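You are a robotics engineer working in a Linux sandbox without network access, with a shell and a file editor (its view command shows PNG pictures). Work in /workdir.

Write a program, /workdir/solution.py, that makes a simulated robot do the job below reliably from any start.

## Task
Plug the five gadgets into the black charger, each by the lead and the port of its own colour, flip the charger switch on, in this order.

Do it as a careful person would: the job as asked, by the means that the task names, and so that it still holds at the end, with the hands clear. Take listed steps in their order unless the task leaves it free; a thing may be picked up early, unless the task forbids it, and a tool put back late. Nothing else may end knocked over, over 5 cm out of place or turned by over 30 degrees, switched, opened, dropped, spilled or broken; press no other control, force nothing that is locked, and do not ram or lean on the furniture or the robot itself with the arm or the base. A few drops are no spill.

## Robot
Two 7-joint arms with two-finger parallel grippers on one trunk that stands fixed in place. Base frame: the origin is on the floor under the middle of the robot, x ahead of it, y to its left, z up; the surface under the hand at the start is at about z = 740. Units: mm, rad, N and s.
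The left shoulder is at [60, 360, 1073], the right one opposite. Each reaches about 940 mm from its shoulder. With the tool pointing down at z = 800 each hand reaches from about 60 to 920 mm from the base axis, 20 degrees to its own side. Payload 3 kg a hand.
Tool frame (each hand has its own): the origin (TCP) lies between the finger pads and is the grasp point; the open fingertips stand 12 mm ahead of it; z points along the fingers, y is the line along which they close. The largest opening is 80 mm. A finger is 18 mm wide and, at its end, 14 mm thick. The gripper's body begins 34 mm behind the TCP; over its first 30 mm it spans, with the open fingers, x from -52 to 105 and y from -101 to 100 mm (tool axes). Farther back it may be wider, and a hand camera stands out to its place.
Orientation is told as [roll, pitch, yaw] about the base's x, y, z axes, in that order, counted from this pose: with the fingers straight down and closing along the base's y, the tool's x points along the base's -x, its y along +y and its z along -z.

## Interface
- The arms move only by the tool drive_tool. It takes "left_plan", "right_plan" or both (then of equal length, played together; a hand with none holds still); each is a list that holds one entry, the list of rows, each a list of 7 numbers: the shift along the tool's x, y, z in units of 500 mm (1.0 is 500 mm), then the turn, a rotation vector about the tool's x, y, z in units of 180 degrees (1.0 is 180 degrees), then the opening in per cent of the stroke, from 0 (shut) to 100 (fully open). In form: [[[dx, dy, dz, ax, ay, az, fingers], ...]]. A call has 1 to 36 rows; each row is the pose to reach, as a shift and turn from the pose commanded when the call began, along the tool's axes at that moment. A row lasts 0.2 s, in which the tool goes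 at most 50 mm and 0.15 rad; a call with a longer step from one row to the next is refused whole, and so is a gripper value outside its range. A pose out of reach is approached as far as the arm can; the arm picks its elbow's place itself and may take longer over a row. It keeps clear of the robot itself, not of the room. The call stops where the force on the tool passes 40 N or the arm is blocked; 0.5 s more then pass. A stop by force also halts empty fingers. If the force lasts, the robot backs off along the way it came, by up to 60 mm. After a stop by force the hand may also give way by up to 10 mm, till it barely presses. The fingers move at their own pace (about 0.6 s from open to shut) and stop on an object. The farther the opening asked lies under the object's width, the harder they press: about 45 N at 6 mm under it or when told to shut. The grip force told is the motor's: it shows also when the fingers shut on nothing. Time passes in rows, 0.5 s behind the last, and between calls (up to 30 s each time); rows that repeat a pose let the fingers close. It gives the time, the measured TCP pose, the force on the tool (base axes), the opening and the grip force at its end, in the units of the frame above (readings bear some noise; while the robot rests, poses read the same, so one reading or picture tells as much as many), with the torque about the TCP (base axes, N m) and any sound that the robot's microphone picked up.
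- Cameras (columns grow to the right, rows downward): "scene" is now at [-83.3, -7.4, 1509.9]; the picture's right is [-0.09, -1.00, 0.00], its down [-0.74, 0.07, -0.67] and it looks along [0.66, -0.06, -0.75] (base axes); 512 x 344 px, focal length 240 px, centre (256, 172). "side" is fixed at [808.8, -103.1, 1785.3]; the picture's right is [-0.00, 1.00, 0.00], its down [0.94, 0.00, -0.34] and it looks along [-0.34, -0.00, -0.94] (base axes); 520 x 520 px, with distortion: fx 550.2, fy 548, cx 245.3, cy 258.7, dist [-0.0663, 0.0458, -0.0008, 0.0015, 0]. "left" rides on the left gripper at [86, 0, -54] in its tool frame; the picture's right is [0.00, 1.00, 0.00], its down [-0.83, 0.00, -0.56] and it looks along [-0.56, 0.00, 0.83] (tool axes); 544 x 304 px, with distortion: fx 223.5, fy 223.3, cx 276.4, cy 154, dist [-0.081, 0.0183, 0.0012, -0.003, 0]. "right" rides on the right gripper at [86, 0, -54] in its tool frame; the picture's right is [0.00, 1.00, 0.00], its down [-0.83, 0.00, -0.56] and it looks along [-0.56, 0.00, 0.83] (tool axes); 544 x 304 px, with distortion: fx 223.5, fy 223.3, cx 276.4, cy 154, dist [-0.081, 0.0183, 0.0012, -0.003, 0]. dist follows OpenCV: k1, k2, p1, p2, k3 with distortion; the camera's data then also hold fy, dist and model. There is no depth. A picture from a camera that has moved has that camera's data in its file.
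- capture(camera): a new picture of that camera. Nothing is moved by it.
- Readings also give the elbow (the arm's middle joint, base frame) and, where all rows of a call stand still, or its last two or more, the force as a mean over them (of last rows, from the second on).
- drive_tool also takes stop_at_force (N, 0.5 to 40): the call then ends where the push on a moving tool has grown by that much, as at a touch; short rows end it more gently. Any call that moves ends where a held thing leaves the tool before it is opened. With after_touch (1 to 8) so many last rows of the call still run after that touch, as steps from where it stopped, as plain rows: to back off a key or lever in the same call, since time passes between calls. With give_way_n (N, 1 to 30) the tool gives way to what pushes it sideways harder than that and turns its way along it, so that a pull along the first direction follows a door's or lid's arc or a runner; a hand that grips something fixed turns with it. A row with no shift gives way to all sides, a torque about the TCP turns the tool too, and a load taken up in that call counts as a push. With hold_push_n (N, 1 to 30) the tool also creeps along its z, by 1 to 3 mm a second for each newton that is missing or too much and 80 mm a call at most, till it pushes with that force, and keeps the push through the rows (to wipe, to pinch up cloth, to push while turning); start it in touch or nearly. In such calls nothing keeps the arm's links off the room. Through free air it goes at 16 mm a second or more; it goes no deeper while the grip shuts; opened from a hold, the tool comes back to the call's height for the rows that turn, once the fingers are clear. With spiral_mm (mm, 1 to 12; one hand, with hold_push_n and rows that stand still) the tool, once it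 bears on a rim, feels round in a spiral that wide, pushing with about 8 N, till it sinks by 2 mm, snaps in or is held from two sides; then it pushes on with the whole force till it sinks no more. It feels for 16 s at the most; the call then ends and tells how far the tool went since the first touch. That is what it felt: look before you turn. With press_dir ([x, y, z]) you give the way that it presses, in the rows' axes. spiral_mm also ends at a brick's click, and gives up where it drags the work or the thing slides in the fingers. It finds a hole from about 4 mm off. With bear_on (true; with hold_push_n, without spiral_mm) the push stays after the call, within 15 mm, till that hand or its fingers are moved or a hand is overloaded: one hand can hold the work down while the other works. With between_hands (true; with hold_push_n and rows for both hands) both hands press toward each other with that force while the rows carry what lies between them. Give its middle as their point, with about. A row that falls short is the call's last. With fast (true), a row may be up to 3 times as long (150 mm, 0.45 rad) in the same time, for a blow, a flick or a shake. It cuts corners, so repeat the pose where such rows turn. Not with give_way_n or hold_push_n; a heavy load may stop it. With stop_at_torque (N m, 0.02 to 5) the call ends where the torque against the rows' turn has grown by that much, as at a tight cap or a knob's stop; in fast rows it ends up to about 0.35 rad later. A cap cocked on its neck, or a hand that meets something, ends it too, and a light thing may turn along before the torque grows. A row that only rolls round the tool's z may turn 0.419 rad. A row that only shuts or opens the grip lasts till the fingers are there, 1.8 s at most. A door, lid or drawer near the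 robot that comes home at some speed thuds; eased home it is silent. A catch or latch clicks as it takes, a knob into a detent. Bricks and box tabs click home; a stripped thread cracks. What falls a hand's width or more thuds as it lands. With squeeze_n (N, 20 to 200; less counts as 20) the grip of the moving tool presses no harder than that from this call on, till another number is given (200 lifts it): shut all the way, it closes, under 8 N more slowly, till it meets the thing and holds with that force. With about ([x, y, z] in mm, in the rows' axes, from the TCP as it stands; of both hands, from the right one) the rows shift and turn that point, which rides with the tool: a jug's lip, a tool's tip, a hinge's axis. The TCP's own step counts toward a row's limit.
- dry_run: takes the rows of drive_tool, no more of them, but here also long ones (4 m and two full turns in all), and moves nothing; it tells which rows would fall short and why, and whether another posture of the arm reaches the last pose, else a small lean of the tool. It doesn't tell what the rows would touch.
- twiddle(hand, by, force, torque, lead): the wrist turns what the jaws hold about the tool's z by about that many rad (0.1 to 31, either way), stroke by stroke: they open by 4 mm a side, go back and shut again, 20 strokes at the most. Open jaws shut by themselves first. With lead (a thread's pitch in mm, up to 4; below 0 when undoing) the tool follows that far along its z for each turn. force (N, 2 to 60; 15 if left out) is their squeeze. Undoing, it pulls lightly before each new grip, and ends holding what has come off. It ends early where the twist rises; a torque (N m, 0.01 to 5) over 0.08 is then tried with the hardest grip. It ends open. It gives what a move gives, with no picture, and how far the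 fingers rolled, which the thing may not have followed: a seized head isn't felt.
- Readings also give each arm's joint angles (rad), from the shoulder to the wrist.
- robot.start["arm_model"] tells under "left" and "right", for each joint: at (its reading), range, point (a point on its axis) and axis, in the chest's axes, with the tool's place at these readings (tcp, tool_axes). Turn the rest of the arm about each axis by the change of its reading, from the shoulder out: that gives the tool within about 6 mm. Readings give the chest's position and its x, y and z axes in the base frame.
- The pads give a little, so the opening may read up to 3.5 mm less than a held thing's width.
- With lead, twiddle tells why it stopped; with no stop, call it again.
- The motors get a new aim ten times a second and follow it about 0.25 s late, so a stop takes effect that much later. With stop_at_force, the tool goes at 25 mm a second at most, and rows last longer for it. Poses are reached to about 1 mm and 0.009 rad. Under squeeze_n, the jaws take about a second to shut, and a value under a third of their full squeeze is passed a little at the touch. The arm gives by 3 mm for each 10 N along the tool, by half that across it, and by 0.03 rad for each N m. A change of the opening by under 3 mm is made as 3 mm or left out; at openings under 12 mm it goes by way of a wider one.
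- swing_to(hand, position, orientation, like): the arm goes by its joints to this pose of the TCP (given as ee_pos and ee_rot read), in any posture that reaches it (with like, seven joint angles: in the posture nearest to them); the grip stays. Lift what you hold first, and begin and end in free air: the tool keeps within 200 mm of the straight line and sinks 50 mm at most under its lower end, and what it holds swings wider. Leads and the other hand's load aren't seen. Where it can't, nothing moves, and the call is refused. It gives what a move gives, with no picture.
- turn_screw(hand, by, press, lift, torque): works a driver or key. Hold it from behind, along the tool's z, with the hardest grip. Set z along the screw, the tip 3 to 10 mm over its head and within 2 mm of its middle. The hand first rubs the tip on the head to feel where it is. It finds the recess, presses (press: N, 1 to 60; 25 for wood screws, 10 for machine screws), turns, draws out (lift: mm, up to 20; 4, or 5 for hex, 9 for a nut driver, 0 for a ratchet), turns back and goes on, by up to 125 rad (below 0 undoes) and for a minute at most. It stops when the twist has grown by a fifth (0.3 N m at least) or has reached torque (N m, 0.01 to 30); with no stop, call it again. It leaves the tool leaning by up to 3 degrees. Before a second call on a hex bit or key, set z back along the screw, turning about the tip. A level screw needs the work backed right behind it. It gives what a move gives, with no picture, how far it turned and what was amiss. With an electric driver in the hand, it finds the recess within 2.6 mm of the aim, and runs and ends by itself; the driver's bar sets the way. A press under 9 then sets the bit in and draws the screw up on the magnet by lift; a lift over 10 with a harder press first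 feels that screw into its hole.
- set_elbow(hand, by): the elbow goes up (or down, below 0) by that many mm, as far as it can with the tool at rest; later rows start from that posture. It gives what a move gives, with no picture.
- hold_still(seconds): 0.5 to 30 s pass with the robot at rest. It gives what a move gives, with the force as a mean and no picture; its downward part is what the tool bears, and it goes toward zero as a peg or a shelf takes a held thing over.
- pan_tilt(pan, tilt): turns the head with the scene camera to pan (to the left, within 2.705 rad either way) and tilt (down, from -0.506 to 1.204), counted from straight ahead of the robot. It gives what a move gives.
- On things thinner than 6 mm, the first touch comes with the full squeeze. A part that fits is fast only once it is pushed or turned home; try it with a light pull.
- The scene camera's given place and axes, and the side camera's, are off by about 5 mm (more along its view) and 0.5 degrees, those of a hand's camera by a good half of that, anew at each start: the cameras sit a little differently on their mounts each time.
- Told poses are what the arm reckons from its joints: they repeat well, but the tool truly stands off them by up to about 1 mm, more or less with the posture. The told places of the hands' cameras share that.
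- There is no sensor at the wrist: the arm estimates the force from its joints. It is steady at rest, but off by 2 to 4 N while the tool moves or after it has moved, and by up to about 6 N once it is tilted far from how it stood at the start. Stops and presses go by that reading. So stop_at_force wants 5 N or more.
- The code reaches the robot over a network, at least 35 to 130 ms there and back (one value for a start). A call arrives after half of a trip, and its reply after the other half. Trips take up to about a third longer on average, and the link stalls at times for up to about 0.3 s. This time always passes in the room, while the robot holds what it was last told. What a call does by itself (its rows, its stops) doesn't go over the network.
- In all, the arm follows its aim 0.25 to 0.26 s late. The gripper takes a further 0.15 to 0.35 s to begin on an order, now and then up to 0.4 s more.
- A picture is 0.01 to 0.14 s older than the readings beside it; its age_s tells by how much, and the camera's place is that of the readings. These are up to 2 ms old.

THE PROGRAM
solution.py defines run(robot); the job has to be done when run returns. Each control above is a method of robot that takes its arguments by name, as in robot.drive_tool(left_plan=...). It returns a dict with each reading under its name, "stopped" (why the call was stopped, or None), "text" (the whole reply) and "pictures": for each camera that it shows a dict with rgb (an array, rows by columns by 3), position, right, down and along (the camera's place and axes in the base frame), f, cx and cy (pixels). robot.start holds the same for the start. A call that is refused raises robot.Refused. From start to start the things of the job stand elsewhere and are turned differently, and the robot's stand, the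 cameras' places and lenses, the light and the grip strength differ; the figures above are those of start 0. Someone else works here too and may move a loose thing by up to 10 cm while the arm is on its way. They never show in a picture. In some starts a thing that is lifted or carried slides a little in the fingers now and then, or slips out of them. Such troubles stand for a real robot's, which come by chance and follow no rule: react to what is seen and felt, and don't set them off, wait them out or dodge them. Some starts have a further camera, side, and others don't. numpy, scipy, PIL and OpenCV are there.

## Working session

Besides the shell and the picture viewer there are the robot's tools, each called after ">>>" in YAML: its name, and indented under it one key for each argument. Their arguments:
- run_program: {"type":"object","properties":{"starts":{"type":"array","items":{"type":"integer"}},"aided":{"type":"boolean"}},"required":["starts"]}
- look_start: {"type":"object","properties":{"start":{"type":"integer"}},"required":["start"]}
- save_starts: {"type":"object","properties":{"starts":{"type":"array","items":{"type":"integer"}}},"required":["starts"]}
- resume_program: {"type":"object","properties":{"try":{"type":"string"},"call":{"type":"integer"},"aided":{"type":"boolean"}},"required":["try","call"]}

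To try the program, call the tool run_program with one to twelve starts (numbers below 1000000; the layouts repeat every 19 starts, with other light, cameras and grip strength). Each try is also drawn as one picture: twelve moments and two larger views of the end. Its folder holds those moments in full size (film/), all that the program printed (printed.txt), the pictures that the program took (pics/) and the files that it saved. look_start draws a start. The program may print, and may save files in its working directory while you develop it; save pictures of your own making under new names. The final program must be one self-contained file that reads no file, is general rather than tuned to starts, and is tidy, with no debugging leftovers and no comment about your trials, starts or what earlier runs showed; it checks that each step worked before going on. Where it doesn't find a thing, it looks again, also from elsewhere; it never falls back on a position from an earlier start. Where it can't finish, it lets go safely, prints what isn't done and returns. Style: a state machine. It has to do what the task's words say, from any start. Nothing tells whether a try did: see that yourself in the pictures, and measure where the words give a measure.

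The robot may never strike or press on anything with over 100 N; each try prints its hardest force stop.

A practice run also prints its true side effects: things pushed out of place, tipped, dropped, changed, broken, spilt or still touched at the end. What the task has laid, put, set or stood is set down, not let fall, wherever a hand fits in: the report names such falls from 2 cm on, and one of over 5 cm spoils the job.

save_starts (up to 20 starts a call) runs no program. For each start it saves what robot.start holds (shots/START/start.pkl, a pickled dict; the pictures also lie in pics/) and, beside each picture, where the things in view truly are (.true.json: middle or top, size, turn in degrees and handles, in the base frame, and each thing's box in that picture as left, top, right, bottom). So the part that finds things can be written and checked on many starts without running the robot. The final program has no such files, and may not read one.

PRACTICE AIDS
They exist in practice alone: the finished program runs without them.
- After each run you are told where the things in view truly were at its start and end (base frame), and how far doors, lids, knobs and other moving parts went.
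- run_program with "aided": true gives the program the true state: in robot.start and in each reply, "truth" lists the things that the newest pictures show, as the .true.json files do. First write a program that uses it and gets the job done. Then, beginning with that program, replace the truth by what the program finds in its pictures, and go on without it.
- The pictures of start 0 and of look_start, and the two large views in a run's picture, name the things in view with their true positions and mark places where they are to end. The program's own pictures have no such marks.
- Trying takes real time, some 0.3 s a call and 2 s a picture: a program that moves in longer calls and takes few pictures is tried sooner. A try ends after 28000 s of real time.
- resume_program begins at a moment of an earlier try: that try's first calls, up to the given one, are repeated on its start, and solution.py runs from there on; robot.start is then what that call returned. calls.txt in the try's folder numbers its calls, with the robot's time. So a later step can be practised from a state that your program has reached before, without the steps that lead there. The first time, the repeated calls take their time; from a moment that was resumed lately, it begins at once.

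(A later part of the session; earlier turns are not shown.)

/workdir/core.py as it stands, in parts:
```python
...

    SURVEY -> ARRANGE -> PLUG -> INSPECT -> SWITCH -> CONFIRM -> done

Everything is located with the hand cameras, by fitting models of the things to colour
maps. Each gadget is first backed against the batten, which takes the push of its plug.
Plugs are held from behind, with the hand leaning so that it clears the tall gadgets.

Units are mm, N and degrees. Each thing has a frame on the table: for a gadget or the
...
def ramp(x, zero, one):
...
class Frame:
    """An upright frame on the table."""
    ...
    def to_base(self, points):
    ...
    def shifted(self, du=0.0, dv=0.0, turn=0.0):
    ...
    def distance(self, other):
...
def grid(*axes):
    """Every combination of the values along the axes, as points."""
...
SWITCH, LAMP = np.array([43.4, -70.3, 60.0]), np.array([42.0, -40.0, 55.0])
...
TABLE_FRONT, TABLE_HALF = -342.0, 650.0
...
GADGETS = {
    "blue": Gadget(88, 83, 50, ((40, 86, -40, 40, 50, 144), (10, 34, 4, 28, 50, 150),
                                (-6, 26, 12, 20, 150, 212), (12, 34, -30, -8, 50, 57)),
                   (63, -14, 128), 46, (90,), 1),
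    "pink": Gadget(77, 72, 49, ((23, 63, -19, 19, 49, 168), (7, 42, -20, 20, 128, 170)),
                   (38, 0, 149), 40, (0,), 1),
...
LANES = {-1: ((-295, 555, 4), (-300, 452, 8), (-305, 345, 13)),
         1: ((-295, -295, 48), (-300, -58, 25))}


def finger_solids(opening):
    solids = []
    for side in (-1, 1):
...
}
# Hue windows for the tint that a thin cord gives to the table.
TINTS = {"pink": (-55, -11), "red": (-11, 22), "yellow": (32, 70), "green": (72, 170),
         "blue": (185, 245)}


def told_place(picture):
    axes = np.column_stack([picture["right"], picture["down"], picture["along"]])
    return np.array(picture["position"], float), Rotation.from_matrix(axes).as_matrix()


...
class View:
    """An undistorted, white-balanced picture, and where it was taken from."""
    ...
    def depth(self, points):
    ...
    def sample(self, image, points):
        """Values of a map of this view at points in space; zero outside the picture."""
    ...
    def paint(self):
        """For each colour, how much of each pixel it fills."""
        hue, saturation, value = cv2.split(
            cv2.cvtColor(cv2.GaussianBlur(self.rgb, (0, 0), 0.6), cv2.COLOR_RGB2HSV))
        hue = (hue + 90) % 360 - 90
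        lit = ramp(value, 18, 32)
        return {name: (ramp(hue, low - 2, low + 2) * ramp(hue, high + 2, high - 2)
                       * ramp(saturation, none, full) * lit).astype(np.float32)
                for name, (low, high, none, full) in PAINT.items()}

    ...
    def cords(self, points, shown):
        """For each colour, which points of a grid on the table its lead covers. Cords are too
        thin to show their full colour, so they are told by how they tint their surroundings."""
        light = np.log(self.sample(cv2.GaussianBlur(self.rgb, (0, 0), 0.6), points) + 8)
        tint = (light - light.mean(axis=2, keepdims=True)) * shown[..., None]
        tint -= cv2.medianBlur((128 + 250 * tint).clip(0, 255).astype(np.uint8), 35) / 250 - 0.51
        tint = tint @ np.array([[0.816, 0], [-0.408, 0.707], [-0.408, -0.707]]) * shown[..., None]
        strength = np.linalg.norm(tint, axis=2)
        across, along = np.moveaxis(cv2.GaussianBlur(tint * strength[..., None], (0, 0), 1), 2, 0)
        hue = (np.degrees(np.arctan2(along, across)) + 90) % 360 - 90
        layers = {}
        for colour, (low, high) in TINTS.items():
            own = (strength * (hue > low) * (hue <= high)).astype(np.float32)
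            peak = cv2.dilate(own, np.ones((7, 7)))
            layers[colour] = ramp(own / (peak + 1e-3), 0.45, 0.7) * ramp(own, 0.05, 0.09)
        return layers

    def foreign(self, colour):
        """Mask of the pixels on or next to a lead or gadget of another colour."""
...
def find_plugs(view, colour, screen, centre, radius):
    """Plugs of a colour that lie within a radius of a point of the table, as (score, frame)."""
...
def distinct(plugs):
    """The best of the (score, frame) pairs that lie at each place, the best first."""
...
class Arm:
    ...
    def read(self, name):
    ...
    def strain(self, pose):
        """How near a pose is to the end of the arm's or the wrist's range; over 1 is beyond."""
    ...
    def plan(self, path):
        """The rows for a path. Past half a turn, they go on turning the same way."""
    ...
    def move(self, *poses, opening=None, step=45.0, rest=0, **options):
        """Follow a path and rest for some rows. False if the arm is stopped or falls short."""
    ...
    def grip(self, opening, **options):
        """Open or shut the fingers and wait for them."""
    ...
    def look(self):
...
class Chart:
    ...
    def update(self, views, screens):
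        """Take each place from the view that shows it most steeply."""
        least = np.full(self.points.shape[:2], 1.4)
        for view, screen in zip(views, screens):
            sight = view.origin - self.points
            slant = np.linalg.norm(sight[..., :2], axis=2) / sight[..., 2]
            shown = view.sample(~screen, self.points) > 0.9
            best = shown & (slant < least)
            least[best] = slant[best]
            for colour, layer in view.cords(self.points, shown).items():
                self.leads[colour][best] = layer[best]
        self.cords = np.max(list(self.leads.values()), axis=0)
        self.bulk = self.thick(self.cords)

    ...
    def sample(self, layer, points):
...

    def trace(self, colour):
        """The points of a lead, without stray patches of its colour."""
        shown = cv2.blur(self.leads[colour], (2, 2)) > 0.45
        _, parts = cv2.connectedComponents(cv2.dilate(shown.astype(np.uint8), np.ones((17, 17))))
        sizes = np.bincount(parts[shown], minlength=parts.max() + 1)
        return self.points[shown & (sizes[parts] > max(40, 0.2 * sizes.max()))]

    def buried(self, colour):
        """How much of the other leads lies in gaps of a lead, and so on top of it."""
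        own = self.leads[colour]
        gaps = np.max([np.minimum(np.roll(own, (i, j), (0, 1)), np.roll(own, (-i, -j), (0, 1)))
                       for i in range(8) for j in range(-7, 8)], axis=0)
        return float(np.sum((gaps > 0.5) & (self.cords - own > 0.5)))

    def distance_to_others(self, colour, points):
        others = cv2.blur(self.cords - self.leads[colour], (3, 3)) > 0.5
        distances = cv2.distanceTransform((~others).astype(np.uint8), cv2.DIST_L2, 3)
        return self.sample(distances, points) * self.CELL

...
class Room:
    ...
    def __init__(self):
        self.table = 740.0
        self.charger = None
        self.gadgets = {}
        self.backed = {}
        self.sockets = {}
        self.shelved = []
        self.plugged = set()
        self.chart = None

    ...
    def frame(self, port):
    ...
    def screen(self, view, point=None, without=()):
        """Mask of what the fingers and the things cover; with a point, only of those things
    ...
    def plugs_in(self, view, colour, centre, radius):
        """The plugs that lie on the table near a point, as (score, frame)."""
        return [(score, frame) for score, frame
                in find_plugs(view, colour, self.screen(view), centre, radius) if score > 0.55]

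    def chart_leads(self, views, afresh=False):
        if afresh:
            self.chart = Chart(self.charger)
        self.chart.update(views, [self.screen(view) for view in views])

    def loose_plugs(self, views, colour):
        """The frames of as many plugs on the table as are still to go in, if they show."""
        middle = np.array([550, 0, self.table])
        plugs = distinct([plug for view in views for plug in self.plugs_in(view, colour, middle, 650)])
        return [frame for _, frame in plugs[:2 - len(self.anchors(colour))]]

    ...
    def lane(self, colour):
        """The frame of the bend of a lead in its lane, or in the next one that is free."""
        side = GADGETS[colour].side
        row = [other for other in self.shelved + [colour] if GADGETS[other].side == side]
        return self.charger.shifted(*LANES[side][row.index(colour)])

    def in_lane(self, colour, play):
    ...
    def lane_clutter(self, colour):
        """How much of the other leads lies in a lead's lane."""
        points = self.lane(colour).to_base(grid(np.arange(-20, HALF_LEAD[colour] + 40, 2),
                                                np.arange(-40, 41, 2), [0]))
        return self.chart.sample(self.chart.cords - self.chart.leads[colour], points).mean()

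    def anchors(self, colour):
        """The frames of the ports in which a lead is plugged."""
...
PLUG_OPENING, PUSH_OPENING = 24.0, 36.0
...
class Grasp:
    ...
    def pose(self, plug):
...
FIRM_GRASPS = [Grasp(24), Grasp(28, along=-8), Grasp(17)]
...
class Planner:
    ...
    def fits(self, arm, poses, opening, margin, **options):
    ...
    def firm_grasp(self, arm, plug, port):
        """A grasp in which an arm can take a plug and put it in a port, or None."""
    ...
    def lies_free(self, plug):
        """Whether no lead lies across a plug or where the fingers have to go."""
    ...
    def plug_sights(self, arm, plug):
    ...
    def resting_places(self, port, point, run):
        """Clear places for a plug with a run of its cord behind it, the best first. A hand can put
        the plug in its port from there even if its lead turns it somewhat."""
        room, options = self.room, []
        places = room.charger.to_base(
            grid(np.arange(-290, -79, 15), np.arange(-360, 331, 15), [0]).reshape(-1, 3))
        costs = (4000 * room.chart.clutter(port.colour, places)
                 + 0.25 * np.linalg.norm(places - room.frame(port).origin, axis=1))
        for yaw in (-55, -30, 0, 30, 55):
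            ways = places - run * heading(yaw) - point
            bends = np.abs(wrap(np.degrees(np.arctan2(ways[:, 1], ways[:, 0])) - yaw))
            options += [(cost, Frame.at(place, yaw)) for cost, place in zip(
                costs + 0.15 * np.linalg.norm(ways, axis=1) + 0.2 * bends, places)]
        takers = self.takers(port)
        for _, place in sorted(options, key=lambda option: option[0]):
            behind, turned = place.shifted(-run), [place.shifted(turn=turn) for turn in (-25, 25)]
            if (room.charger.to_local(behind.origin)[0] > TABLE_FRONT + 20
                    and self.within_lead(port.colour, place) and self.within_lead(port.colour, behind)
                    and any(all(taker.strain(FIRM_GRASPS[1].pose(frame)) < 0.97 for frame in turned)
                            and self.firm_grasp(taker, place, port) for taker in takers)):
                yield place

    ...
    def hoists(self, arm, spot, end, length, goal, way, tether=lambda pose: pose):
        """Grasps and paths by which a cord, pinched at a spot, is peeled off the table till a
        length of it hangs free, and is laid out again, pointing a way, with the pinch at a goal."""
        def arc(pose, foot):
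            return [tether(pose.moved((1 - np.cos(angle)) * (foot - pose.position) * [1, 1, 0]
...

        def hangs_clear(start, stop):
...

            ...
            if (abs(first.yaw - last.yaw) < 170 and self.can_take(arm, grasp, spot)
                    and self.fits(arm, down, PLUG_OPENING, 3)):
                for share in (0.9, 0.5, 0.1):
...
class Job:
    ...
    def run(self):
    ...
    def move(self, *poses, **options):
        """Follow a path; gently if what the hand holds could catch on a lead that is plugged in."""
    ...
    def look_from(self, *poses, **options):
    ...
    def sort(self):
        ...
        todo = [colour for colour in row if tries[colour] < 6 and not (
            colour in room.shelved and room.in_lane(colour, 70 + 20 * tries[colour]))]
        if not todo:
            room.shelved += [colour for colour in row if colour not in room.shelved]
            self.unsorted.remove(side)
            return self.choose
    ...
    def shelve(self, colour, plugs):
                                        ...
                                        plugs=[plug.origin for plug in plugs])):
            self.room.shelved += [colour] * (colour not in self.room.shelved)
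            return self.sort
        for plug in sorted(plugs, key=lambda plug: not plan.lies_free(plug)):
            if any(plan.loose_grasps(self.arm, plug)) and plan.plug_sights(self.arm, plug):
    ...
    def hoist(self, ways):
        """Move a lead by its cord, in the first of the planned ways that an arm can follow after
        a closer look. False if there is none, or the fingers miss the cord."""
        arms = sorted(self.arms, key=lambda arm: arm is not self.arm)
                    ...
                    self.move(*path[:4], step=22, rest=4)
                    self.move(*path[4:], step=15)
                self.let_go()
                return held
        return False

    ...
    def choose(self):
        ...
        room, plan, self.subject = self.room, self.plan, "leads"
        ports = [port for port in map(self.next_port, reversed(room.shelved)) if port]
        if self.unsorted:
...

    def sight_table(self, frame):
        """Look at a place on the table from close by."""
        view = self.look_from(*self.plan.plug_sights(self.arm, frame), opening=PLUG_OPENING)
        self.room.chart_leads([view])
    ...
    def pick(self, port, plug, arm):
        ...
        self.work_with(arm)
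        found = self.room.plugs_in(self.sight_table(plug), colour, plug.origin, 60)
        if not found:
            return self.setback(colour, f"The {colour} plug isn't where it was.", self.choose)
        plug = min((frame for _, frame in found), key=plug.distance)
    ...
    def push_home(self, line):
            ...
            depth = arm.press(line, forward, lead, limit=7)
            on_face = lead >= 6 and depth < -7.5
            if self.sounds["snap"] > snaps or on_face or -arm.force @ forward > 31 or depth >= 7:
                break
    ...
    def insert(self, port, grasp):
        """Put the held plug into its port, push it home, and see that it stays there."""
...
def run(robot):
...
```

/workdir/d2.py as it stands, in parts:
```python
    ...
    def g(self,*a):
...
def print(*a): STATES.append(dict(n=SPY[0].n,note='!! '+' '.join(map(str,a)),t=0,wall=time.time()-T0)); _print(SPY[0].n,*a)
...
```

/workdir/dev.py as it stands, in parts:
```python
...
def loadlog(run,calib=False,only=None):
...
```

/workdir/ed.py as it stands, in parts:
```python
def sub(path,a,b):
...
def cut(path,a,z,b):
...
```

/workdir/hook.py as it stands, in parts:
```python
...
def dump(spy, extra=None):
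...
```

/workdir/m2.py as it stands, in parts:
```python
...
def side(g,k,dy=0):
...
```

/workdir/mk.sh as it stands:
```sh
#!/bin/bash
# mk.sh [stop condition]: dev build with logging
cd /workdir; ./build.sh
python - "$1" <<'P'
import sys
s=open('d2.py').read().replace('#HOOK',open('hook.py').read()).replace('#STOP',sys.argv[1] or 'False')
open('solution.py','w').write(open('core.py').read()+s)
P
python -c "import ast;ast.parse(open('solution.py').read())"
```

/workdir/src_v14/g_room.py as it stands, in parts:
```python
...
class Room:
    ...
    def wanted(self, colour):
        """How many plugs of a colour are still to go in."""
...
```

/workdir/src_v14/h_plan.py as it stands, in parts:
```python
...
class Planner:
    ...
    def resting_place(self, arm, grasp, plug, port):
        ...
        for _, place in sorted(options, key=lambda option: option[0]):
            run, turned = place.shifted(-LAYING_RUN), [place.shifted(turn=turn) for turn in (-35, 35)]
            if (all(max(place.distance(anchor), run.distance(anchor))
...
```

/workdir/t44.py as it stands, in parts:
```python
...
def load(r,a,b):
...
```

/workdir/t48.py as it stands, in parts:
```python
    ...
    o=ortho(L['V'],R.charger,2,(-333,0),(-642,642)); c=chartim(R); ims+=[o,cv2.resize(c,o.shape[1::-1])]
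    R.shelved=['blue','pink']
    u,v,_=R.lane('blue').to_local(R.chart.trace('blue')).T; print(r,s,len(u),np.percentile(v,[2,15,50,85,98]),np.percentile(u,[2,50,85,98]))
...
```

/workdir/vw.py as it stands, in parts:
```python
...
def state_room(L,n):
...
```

View /workdir/v/a.png

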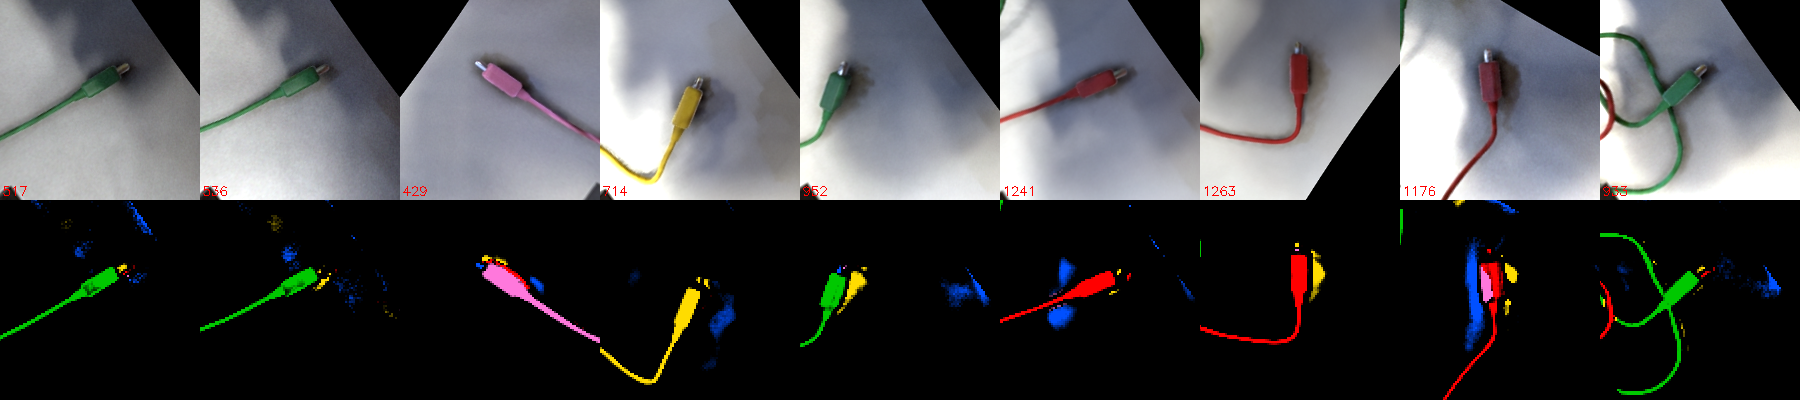

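```bash
cd /workdir && cat > t57.py <<'E'
# colours of plugs (known by the job's subject) and ridge strengths of cords
from t44 import *
import glob,re
from multiprocessing import Pool
def one(r):
    out=[];ridge=[]
    S=pickle.load(open(r+'/log.pkl','rb'))['extra']
    ins=[(b['n'],c['n'],b['note']) for b,c in zip(S,S[1:]) if b['note'].startswith('pick') and c['note'].startswith(('insert','lay'))]
    L=loadlog(r,only=lambda i,x:x['note'].startswith(('pick','choose','sort')))
    for a,b,note in ins:
        col=note.split()[2]; x,y,_,yaw=map(int,re.findall(r'-?\d+',note)); R=state_room(L,a)
        prev=[s for s in S if s['n']<a][-1]
        for v in [v for v in L['V'] if a<v.n<=b or (prev['note'].startswith('choose') and prev['n']<v.n<=a)]:
            f=R.plugs_in(v,col,np.array([x,y,740.]),45)
            if not f: continue
            p=f[0][1]; d=np.linalg.norm(v.origin-p.origin)
            body=np.median(v.sample(v.rgb,p.to_base(grid(np.arange(-10,11,2),(-2.5,0,2.5),[9]))).reshape(-1,3),axis=0)
            pts=p.to_base(grid(np.arange(-20,21,2),(-24,-20,-16,16,20,24),[0])); ok=v.sample(v.clear,pts).ravel()>.9
            tab=np.median(v.sample(v.rgb,pts).reshape(-1,3)[ok],axis=0)
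            out.append((r[5:],v.n,col,d,body,tab))
            # tail cord strength
            pts=p.to_base(grid(np.arange(-48,-34,2),np.arange(-12,12.1,1.5),[3]))[:,:,0]
            l=np.log(v.sample(cv2.GaussianBlur(v.rgb,(0,0),0.6),pts)+8); l-=l.mean(axis=2,keepdims=True); l-=np.median(l,axis=(0,1))
            ridge.append((col,v.depth(p.origin),np.median(np.linalg.norm(l,axis=2).max(axis=1))))
    return out,ridge
if __name__=='__main__':
    res=Pool(8).map(one,sorted(glob.glob('runs/02[01]_*')+glob.glob('runs/019_*')))
    pickle.dump(res,open('v/cols.pkl','wb'))
E
nproc; time python t57.py; cat > t58.py <<'E'
import pickle,numpy as np,cv2
np.set_printoptions(precision=2,suppress=True,linewidth=170)
res=pickle.load(open('v/cols.pkl','rb')); O=[x for o,_ in res for x in o]; Rg=[x for _,r in res for x in r]
for c in 'red pink yellow green blue'.split():
    for lo,hi in ((0,170),(170,260),(260,900)):
        s=[x[2] for x in Rg if x[0]==c and lo<=x[1]<hi]
        if s: print(c,lo,hi,len(s),np.percentile(s,[0,3,10,50,90]))
im=np.full((520,1040,3),255,np.uint8)
for r,n,c,d,b,t in O:
    if c in('red','pink'):
        l=np.log(b+8)-np.log(t+8); h,s,_=cv2.cvtColor(np.float32([[b]]),cv2.COLOR_RGB2HSV)[0,0]; h=(h+90)%360-90
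        col=(0,0,220) if c=='red' else (255,90,255)
        cv2.circle(im,(int(260+h*6),int(500-s*500)),3,col,-1 if d<220 else 1)
        cv2.circle(im,(int(540+(l[0]-l[1])*300),int(20-l[1]*230)),3,col,-1 if d<220 else 1)
for k in range(-40,21,10): cv2.putText(im,str(k),(260+k*6,515),0,0.4,(0,0,0))
for k in np.arange(0,1.6,.25): cv2.putText(im,str(k),(int(540+k*300),515),0,0.4,(0,0,0)); cv2.putText(im,str(-k),(505,int(20+k*230)),0,0.4,(0,0,0))
for k in (.2,.4,.6,.8): cv2.putText(im,str(k),(0,int(500-k*500)),0,0.4,(0,0,0))
cv2.imwrite('v/a.png',im)
E
python t58.py
```

```text
Shell command timed out.
Tool interaction exceeded 880.0 seconds.
```

View /workdir/v/a.png

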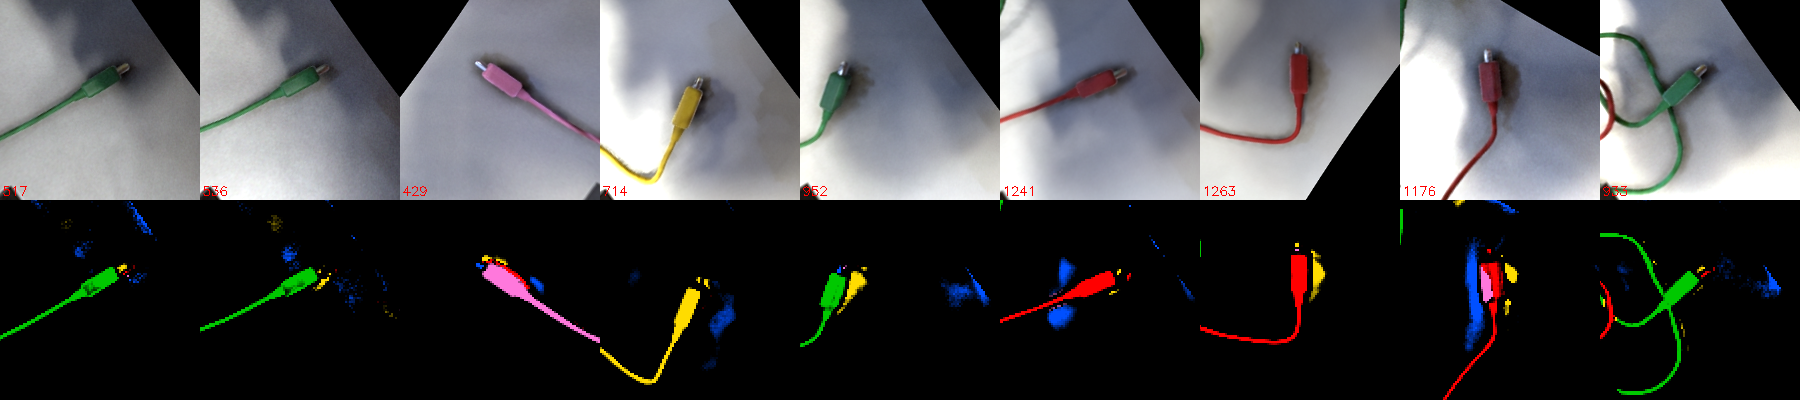

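```bash

```

```text
(no output)
```

```bash
cd /workdir; nproc; free -g | head -2; ps aux | grep t57 | grep -v grep | awk '{print $2,$3,$4,$11,$12}'; ls -la v/cols.pkl 2>&1; ls t58.py
```

```text
2
               total        used        free      shared  buff/cache   available
Mem:               3           0           3           0           0           3
ls: cannot access 'v/cols.pkl': No such file or directoryls: cannot access 't58.py': No such file or directory
```

```bash
cd /workdir && python - <<'E'
s=open('t57.py').read()
s=s.replace("from multiprocessing import Pool\n","").replace("res=Pool(8).map(one,sorted(glob.glob('runs/02[01]_*')+glob.glob('runs/019_*')))","res=list(map(one,sorted(glob.glob('runs/02[01]_*')+glob.glob('runs/019_*'))))")
s=s.replace("""    L=loadlog(r,only=lambda i,x:x['note'].startswith(('pick','choose','sort')))
""","""    def wanted(x):
        for a,b,note in ins:
            prev=[s for s in S if s['n']<a][-1]
            if a<x['n']<=b or (prev['note'].startswith('choose') and prev['n']<x['n']<=a and x['n']>a-7): return True
    L=loadlog(r,only=lambda i,x:wanted(x))
""")
open('t57.py','w').write(s)
E
cat > t58.py <<'E'
import pickle,numpy as np,cv2
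np.set_printoptions(precision=2,suppress=True,linewidth=170)
res=pickle.load(open('v/cols.pkl','rb')); O=[x for o,_ in res for x in o]; Rg=[x for _,r in res for x in r]
for c in 'red pink yellow green blue'.split():
    for lo,hi in ((0,170),(170,260),(260,900)):
        s=[x[2] for x in Rg if x[0]==c and lo<=x[1]<hi]
        if s: print(c,lo,hi,len(s),np.percentile(s,[0,3,10,50,90]))
im=np.full((520,1040,3),255,np.uint8)
for r,n,c,d,b,t in O:
    if c in('red','pink'):
        l=np.log(b+8)-np.log(t+8); h,s,_=cv2.cvtColor(np.float32([[b]]),cv2.COLOR_RGB2HSV)[0,0]; h=(h+90)%360-90
        col=(0,0,220) if c=='red' else (255,90,255)
        cv2.circle(im,(int(260+h*6),int(500-s*500)),3,col,-1 if d<220 else 1)
        cv2.circle(im,(int(540+(l[0]-l[1])*300),int(20-l[1]*230)),3,col,-1 if d<220 else 1)
for k in range(-40,21,10): cv2.putText(im,str(k),(260+k*6,515),0,0.4,(0,0,0))
for k in np.arange(0,1.6,.25): cv2.putText(im,str(k),(int(540+k*300),515),0,0.4,(0,0,0)); cv2.putText(im,str(-k),(505,int(20+k*230)),0,0.4,(0,0,0))
for k in (.2,.4,.6,.8): cv2.putText(im,str(k),(0,int(500-k*500)),0,0.4,(0,0,0))
cv2.imwrite('v/a.png',im)
E
time timeout 500 python t57.py && python t58.py
```

```text
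red 0 170 107 [0.04 0.64 0.7  0.77 0.86]
red 260 900 100 [0.19 0.23 0.27 0.34 0.43]
pink 0 170 67 [0.22 0.27 0.29 0.32 0.34]
pink 170 260 1 [0.33 0.33 0.33 0.33 0.33]
pink 260 900 103 [0.11 0.13 0.13 0.16 0.2 ]
yellow 0 170 103 [0.   0.07 0.73 0.88 0.98]
yellow 170 260 2 [0.85 0.85 0.86 0.9  0.94]
yellow 260 900 124 [0.22 0.25 0.27 0.34 0.42]
green 0 170 98 [0.   0.33 0.37 0.44 0.49]
green 170 260 1 [0.39 0.39 0.39 0.39 0.39]
green 260 900 101 [0.09 0.12 0.13 0.18 0.24]
blue 0 170 118 [0.   0.5  0.59 0.68 0.75]
blue 170 260 4 [0.56 0.56 0.57 0.65 0.76]
blue 260 900 121 [0.16 0.17 0.19 0.26 0.34]
real	0m56.000s
user	0m55.664s
sys	0m2.538s
```

View /workdir/v/a.png

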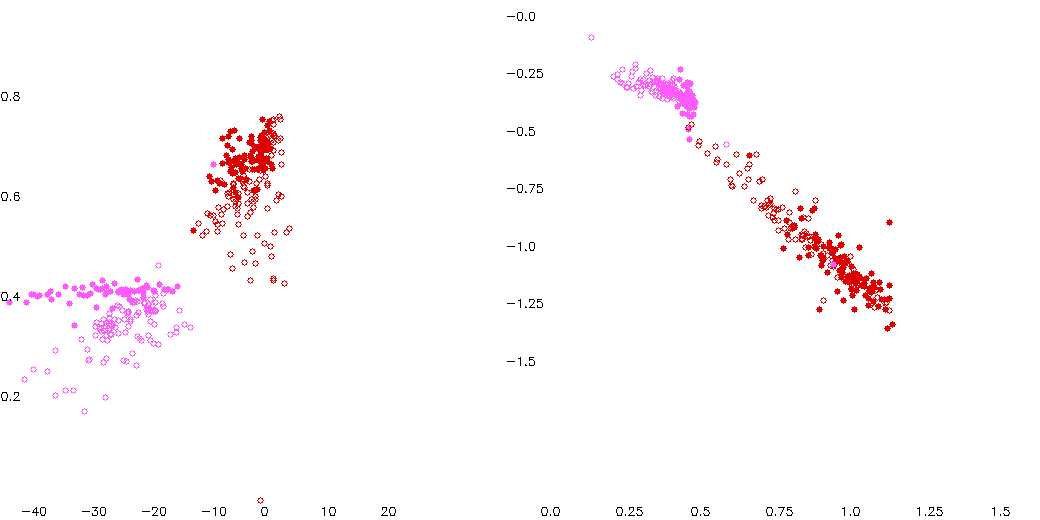

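```bash
cd /workdir && cat > t59.py <<'E'
from t44 import *
import glob
im=np.full((520,520,3),255,np.uint8)
for r in sorted(glob.glob('runs/02[01]_*')):
    L=loadlog(r,only=lambda i,x:x['note'].startswith(('push red','push pink','carry red','carry pink')) or (x['note'].startswith('survey') and i<8))
    for v in L['V']:
        S=[s for s in L['extra'] if s['n']>=v.n and s.get('gadgets')][0]
        for c in ('red','pink'):
            if not (c in v.note or 'survey' in v.note) or c not in S['gadgets']: continue
            f=Frame(*S['gadgets'][c]); g=GADGETS[c]
            for pts in (grid([0],(-24,-20,20,24),(10,20,30,38))[0],grid((4,7),np.arange(-28,29,8),[g.height])[:,:,0]):
                pts=f.to_base(pts); 
                if v.sample(v.clear,pts).min()<.9 or v.sample(v.paint['red']+v.paint['pink'],pts).mean()<.8: continue
                b=np.median(v.sample(v.rgb,pts).reshape(-1,3),axis=0); h,s,_=cv2.cvtColor(np.float32([[b]]),cv2.COLOR_RGB2HSV)[0,0]; h=(h+90)%360-90
                cv2.circle(im,(int(300+h*6),int(500-s*500)),2,(0,0,220) if c=='red' else (255,90,255),-1)
for k in range(-40,21,10): cv2.putText(im,str(k),(300+k*6,515),0,0.4,(0,0,0))
for k in (.2,.4,.6,.8): cv2.putText(im,str(k),(0,int(500-k*500)),0,0.4,(0,0,0))
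cv2.polylines(im,[np.int32([(300+h*6,500-s*500) for h,s in ((-9,0),(-9,.45),(-9-80*.45,.9))])],False,(0,0,0))
cv2.imwrite('v/b.png',im)
E
timeout 400 python t59.py; timeout 100 python top.py 021_start1021 100-320 4
```

```text
9
```

View /workdir/v/b.png

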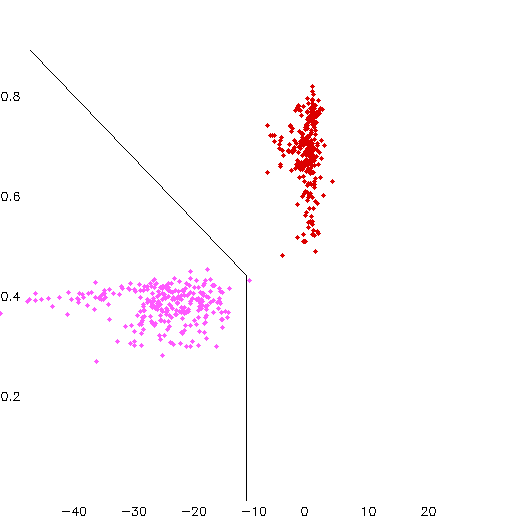

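View /workdir/v/a.png

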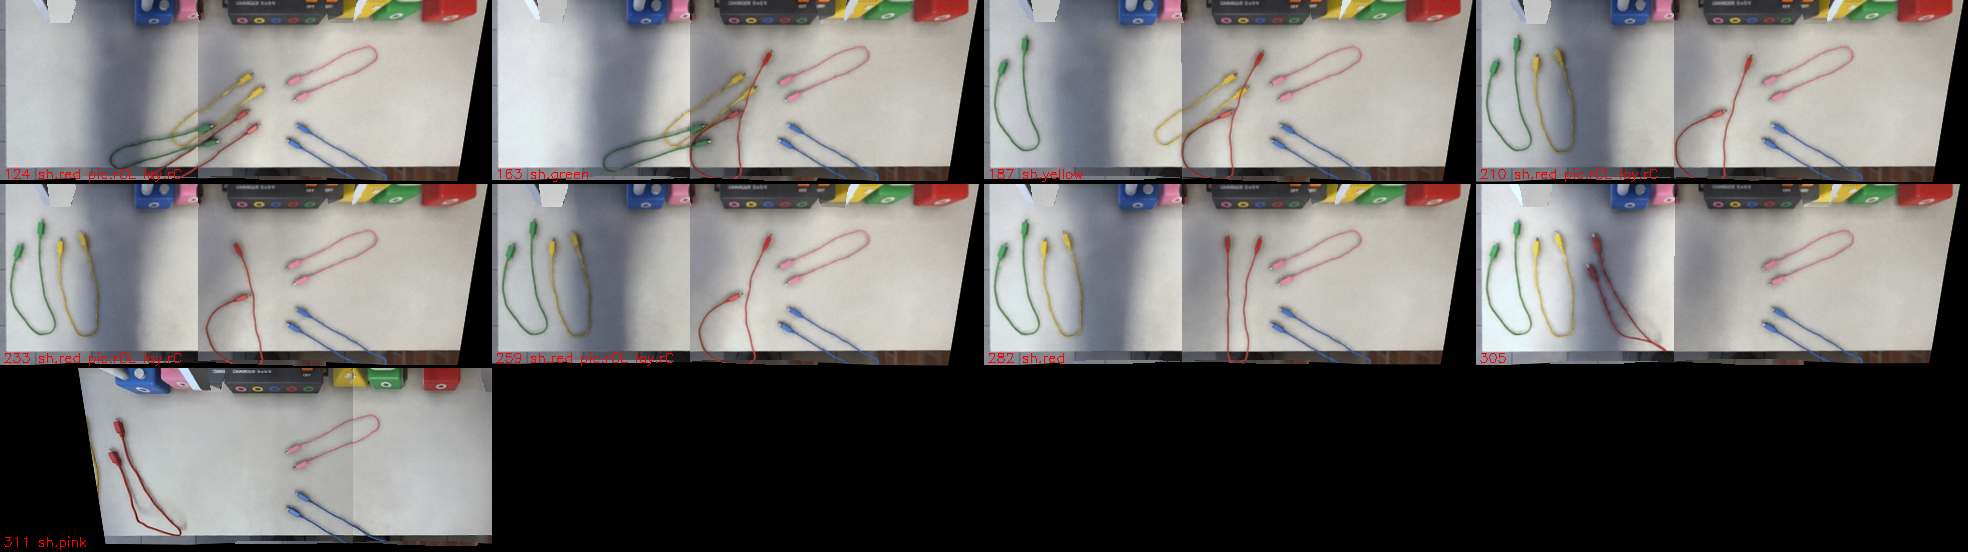

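```bash
cd /workdir && cat ed.py | head -20; cat > e5.py <<'E'
from ed import *
# colours
sub(D,'''# Hue windows for the tint that a thin cord gives to the table.
TINTS = {"pink": (-55, -11), "red": (-11, 22), "yellow": (32, 70), "green": (72, 170),
         "blue": (185, 245)}''','''# Hue window of the tint that a cord gives to the table, and its strength from close by.
TINTS = {"pink": (-55, -11, 0.32), "red": (-11, 22, 0.77), "yellow": (32, 70, 0.88),
         "green": (72, 170, 0.44), "blue": (185, 245, 0.68)}''')
sub(D,'''def told_place(picture):''','''def true_hue(hue, excess):
    """A hue from -90 to 270. Red in bluish shade takes on the hue of pink; it is told from pink by
    an excess of saturation."""
    hue = (hue + 90) % 360 - 90
    return np.where(hue < 0, np.minimum(hue + 150 * excess.clip(0), 0), hue)


def told_place(picture):''')
sub(D,'''        hue = (hue + 90) % 360 - 90
        lit = ramp(value, 18, 32)''','''        hue, lit = true_hue(hue, saturation - 0.46), ramp(value, 18, 32)''')
cut(D,'''        light = np.log(self.sample(cv2.GaussianBlur''','''        return layers''','''        light = np.log(self.sample(cv2.GaussianBlur(self.rgb, (0, 0), 0.6), points) + 8)
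        mask = np.repeat(shown[..., None], 3, axis=2).astype(np.float32)
        tint = (light - light.mean(axis=2, keepdims=True)) * mask
        tint += (1 - mask) * cv2.blur(tint, (41, 41)) / (cv2.blur(mask, (41, 41)) + 1e-4)
        tint -= cv2.medianBlur((128 + 250 * tint).clip(0, 255).astype(np.uint8), 35) / 250 - 0.51
        tint = (tint * mask) @ np.array([[0.816, 0], [-0.408, 0.707], [-0.408, -0.707]])
        strength = np.linalg.norm(tint, axis=2)
        across, along = np.moveaxis(cv2.GaussianBlur(tint * strength[..., None], (0, 0), 1), 2, 0)
        hue = true_hue(np.degrees(np.arctan2(along, across)), strength - 0.42)
        sharpness, layers = 145 / self.depth(points).clip(145), {}
        for colour, (low, high, full) in TINTS.items():
            own = (strength * (hue > low) * (hue <= high)).astype(np.float32)
            peak, least = cv2.dilate(own, np.ones((7, 7))), np.maximum(0.07, full * sharpness / 3)
            layers[colour] = ramp(own / (peak + 1e-3), 0.45, 0.7) * ramp(own / least, 0.72, 1.28)
''')
# plugs
cut(G,'''        """The plugs that lie on the table near a point''','''    def chart_leads''','''        """The plugs that lie on the table near a point, as (score, frame), unless the chart has a
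        lead of another colour there."""
        body, others = grid(np.arange(-10, 11, 2), (-3, 0, 3), [3]), self.chart.others(colour)
        return [(score, frame) for score, frame
                in find_plugs(view, colour, self.screen(view), centre, radius)
                if score > 0.55 and self.chart.sample(others, frame.to_base(body)).mean() < 0.6]

''')
sub(G,'''        middle = np.array([550, 0, self.table])
        plugs = distinct([plug for view in views for plug in self.plugs_in(view, colour, middle, 650)])''','''        middle = self.charger.to_base([TABLE_FRONT / 2, 0, 0])
        plugs = distinct([plug for view in views
                          for plug in self.plugs_in(view, colour, middle, TABLE_HALF)])''')
sub(G,'''    def trace(self, colour):''','''    def others(self, colour):
        return self.cords - self.leads[colour]

    def trace(self, colour):''')
sub(G,"(self.cords - own > 0.5)","(self.others(colour) > 0.5)")
sub(G,"cv2.blur(self.cords - self.leads[colour], (3, 3))","cv2.blur(self.others(colour), (3, 3))")
sub(G,"self.chart.sample(self.chart.cords - self.chart.leads[colour], points).mean()","self.chart.sample(self.chart.others(colour), points).mean()")
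# lanes
sub(G,"        self.shelved = []\n","        self.queue = list(FIRST_LEADS)\n")
sub(G,'''        row = [other for other in self.shelved + [colour] if GADGETS[other].side == side]
        return self.charger.shifted(*LANES[side][row.index(colour)])
''','''        row = [other for other in self.queue[::-1] + [colour] if GADGETS[other].side == side]
        return self.charger.shifted(*LANES[side][row.index(colour)])

    def enqueue(self, colour):
        """Give a lead its turn before the others of its side, which wait farther out."""
        if colour not in self.queue:
            self.queue.insert(len(FIRST_LEADS), colour)
''')
sub(C,'''         1: ((-295, -295, 48), (-300, -58, 25))}
''','''         1: ((-295, -295, 48), (-300, -58, 25))}

# The leads that wait on the right, where the cords of all the others will come to lie.
FIRST_LEADS = ("pink", "blue")
''')
sub(I,"colour in room.shelved and room.in_lane","colour in room.queue and room.in_lane")
sub(I,'''            room.shelved += [colour for colour in row if colour not in room.shelved]
''','''            for colour in row:
                room.enqueue(colour)
''')
sub(I,"            self.room.shelved += [colour] * (colour not in self.room.shelved)\n","            self.room.enqueue(colour)\n")
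sub(I,"reversed(room.shelved)","room.queue")
sub(I,"key=lambda plug: not plan.lies_free(plug)):","key=lambda plug: plug.x + 100 * (not plan.lies_free(plug))):")
# release
sub(I,'''        a closer look. False if there is none, or the fingers miss the cord."""''','''        a closer look. False if there is none, or the fingers miss the cord. They let it go just
        over the table and open wide, so that it doesn't stay hooked on one of them."""''')
sub(I,'''                    self.move(*path[4:], step=15)
''','''                    self.move(*path[4:], step=15)
                    arm.grip(80)
                    self.resting_height = None
''')
sub(H,"and self.fits(arm, down, PLUG_OPENING, 3)):","and self.fits(arm, down, 80, 3)):")
# insertion
sub(I,'''            on_face = lead >= 6 and depth < -7.5
            if self.sounds["snap"] > snaps or on_face or''','''            if self.sounds["snap"] > snaps or''')
# resting places
sub(H,"[place.shifted(turn=turn) for turn in (-25, 25)]","[place.shifted(turn=turn) for turn in (-35, 35)]")
sub(H,'''                    and any(all(taker.strain(FIRM_GRASPS[1].pose(frame)) < 0.97 for frame in turned)
                            and self.firm_grasp(taker, place, port) for taker in takers)):''','''                    and any(all(taker.strain(FIRM_GRASPS[1].pose(frame)) < 0.97 for frame in turned)
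                            and all(self.firm_grasp(taker, frame, port) for frame in turned)
                            for taker in takers)):''')
# second look
sub(I,'''    def sight_table(self, frame):
        """Look at a place on the table from close by."""
        view = self.look_from(*self.plan.plug_sights(self.arm, frame), opening=PLUG_OPENING)''','''    def sight_table(self, frame, again=False):
        """Look at a place on the table from close by; if again, then from elsewhere."""
        poses = self.plan.plug_sights(self.arm, frame)
        view = self.look_from(*poses[len(poses) // 4:] * again, *poses, opening=PLUG_OPENING)''')
sub(I,'''        found = self.room.plugs_in(self.sight_table(plug), colour, plug.origin, 60)
        if not found:
            return''','''        for again in (False, True):
            if found := self.room.plugs_in(self.sight_table(plug, again), colour, plug.origin, 60):
                break
        else:
            return''')
sub(A,'''    SURVEY -> ARRANGE -> PLUG -> INSPECT -> SWITCH -> CONFIRM -> done

Everything is located with the hand cameras, by fitting models of the things to colour
maps. Each gadget is first backed against the batten, which takes the push of its plug.
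Plugs are held from behind, with the hand leaning so that it clears the tall gadgets.
''','''    survey      find the charger and the gadgets
    arrange     back each gadget against the batten, which takes the push of its plug (push, carry)
    identify    read the colours of the charger's ports
    sort        part the leads, so that none comes to lie under one that is plugged in (shelve)
    choose      put in the next plug (pick, insert), after laying it free if need be (lay, tow)
    inspect     if a plug was heard to pop out, find it and put it back (reseat)
    switch      press the switch and see that the lamp is lit (confirm)
    recover     after any trouble, let go and survey anew

Everything is located with the hand cameras, by fitting models of the things to colour
maps. Plugs are held from behind, with the hand leaning so that it clears the tall gadgets.
''')
E
python e5.py && ./mk.sh "" && grep -n "shelved" src/*.py; sed -i "s/R.shelved=\['blue','pink'\]/pass/" t48.py; timeout 200 python t56.py; cp v/a.png v/b.png; timeout 200 python t48.py 021_start1017:301-307 021_start1023:382-389 021_start1023:813-819 021_start1019:1566-1575 021_start1021:124-133
```

```text
def sub(path,a,b):
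    s=open(path).read(); assert s.count(a)==1,(path,a[:80],s.count(a)); open(path,'w').write(s.replace(a,b))
def cut(path,a,z,b):
    s=open(path).read(); assert s.count(a)==1,(path,a,s.count(a)); i=s.index(a); j=s.index(z,i+len(a)) if z else len(s); open(path,'w').write(s[:i]+b+s[j:])
A,B,C,D,E,F,G,H,I=['src/'+n+'.py' for n in 'a_head b_geom c_shapes d_view e_fit f_arm g_room h_plan i_job'.split()]
021_start1017 301-307 1765 [-49.86 -39.23  18.12 382.19 450.11] [ -2.46 224.17 602.77 655.11]
021_start1023 382-389 1164 [ -8.55   0.41  40.53 112.55 139.11] [117.95 238.82 319.66 341.32]
021_start1023 813-819 758 [ 14.74  56.86 192.62 216.01 221.24] [360.98 398.01 547.58 592.27]
021_start1019 1566-1575 1000 [ 18.84  73.58 186.16 223.73 238.43] [384.83 443.29 572.9  627.75]
021_start1021 124-133 743 [ 84.09  93.08 117.04 156.17 163.66] [ 42.82 155.81 198.84 210.86]
```

View /workdir/v/b.png

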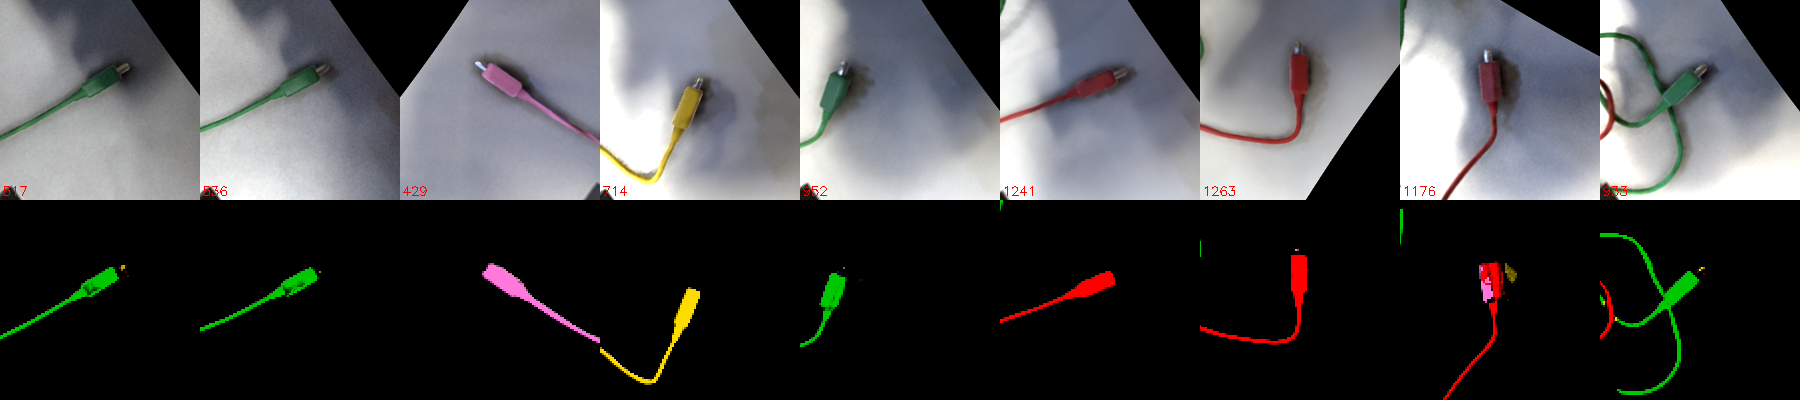

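View /workdir/v/a.png

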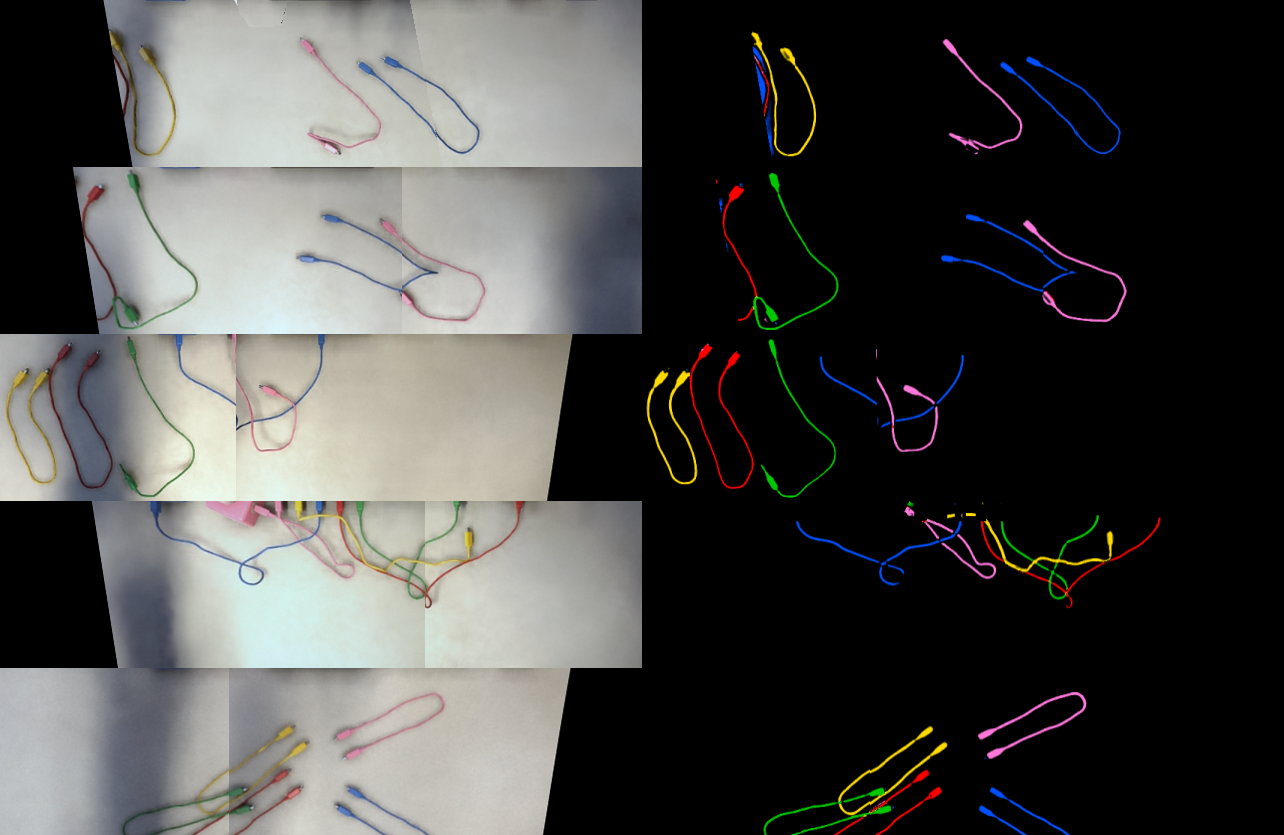

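```bash
cd /workdir && cat > e6.py <<'E'
from ed import *
sub(G,'''        """Take each place from the view that shows it most steeply."""''','''        """Take each place from the view that shows it most steeply, and not at its very side."""''')
sub(G,'''            best = shown & (slant < least)
''','''            inner = cv2.erode(view.camera.inside.astype(np.uint8), np.ones((1, 31)), borderValue=0)
            best = shown & (view.sample(inner, self.points) > 0.9) & (slant < least)
''')
E
python e6.py && ./mk.sh "" && timeout 100 python t48.py 021_start1017:301-307 021_start1017:370-376 && cat > t60.py <<'E'
# old vs new plug finding at the overviews of a run
from t44 import *
import glob,importlib.util,subprocess
subprocess.run('cat src_v21/[a-y]_*.py > /tmp/old_core.py',shell=True)
sp=importlib.util.spec_from_file_location('old','/tmp/old_core.py'); old=importlib.util.module_from_spec(sp); sys.modules['old']=old; sp.loader.exec_module(old)
import re
tot=diff=0
for r in sorted(glob.glob(f'runs/{sys.argv[1]}_*'))[int(sys.argv[2]):int(sys.argv[3])]:
    S=pickle.load(open(r+'/log.pkl','rb'))['extra']
    st=[(a['n'],b['n'],b['note']) for a,b in zip(S,S[1:]) if a['note'].startswith(('choose','sort')) and re.search('red|pink|green',b['note'])]
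    st=st[:26]
    L=loadlog(r,only=lambda i,x:any(a<x['n']<=b and x['n']>b-7 for a,b,_ in st) and x['note'].startswith(('choose','sort')))
    for a,b,note in st:
        V=[v for v in L['V'] if a<v.n<=b][-2:]; col=re.search('red|pink|green',note)[0]
        R=state_room(L,a); R.chart_leads(V,True); new=R.loose_plugs(V,col)
        OV=[]
        for v in V:
            o=old.View.__new__(old.View); o.__dict__.update({k:x for k,x in v.__dict__.items() if k not in('paint','any_paint')}); OV.append(o)
        was=[f for _,f in old.distinct([p for o in OV for p in old.find_plugs(o,col,R.screen(o),np.array([550,0,740.]),650) if p[0]>.55])[:2-len(R.anchors(col))]]
        k=lambda F:sorted((round(f.x),round(f.y)) for f in F); tot+=1
        if len(new)!=len(was) or any(min(f.distance(g) for g in was)>8 for f in new): diff+=1; print(r[-4:],a,col,'old',k(was),'new',k(new),note[:30])
print(tot,diff)
E
timeout 450 python t60.py 021 0 12
```

```text
021_start1017 301-307 1160 [-50.31 -43.01   9.57  20.72  26.22] [ -3.25 147.25 239.23 270.09]
021_start1017 370-376 1153 [-41.99 -37.77  -3.98  42.87  48.33] [ -2.82 146.25 240.92 255.94]
1013 624 green old [(667, 567)] new [(547, 680), (667, 567)] pick the green port of the cha
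1019 1260 green old [(592, 634)] new [(592, 634), (599, 702)] pick the green port of the cha
1023 813 pink old [(612, 456)] new [(551, 104)] pick the pink port of the char
1023 1131 red old [(582, 37)] new [] pick the red gadget [582, 37, 
1023 1140 red old [(582, 31)] new [(587, 42)] pick the red gadget [582, 31, 
1023 1184 red old [(580, 32)] new [] pick the red gadget [580, 32, 
1023 1193 red old [(580, 33)] new [] pick the red gadget [580, 33, 
1023 1202 red old [(582, 37)] new [] pick the red gadget [582, 37, 
167 8
```

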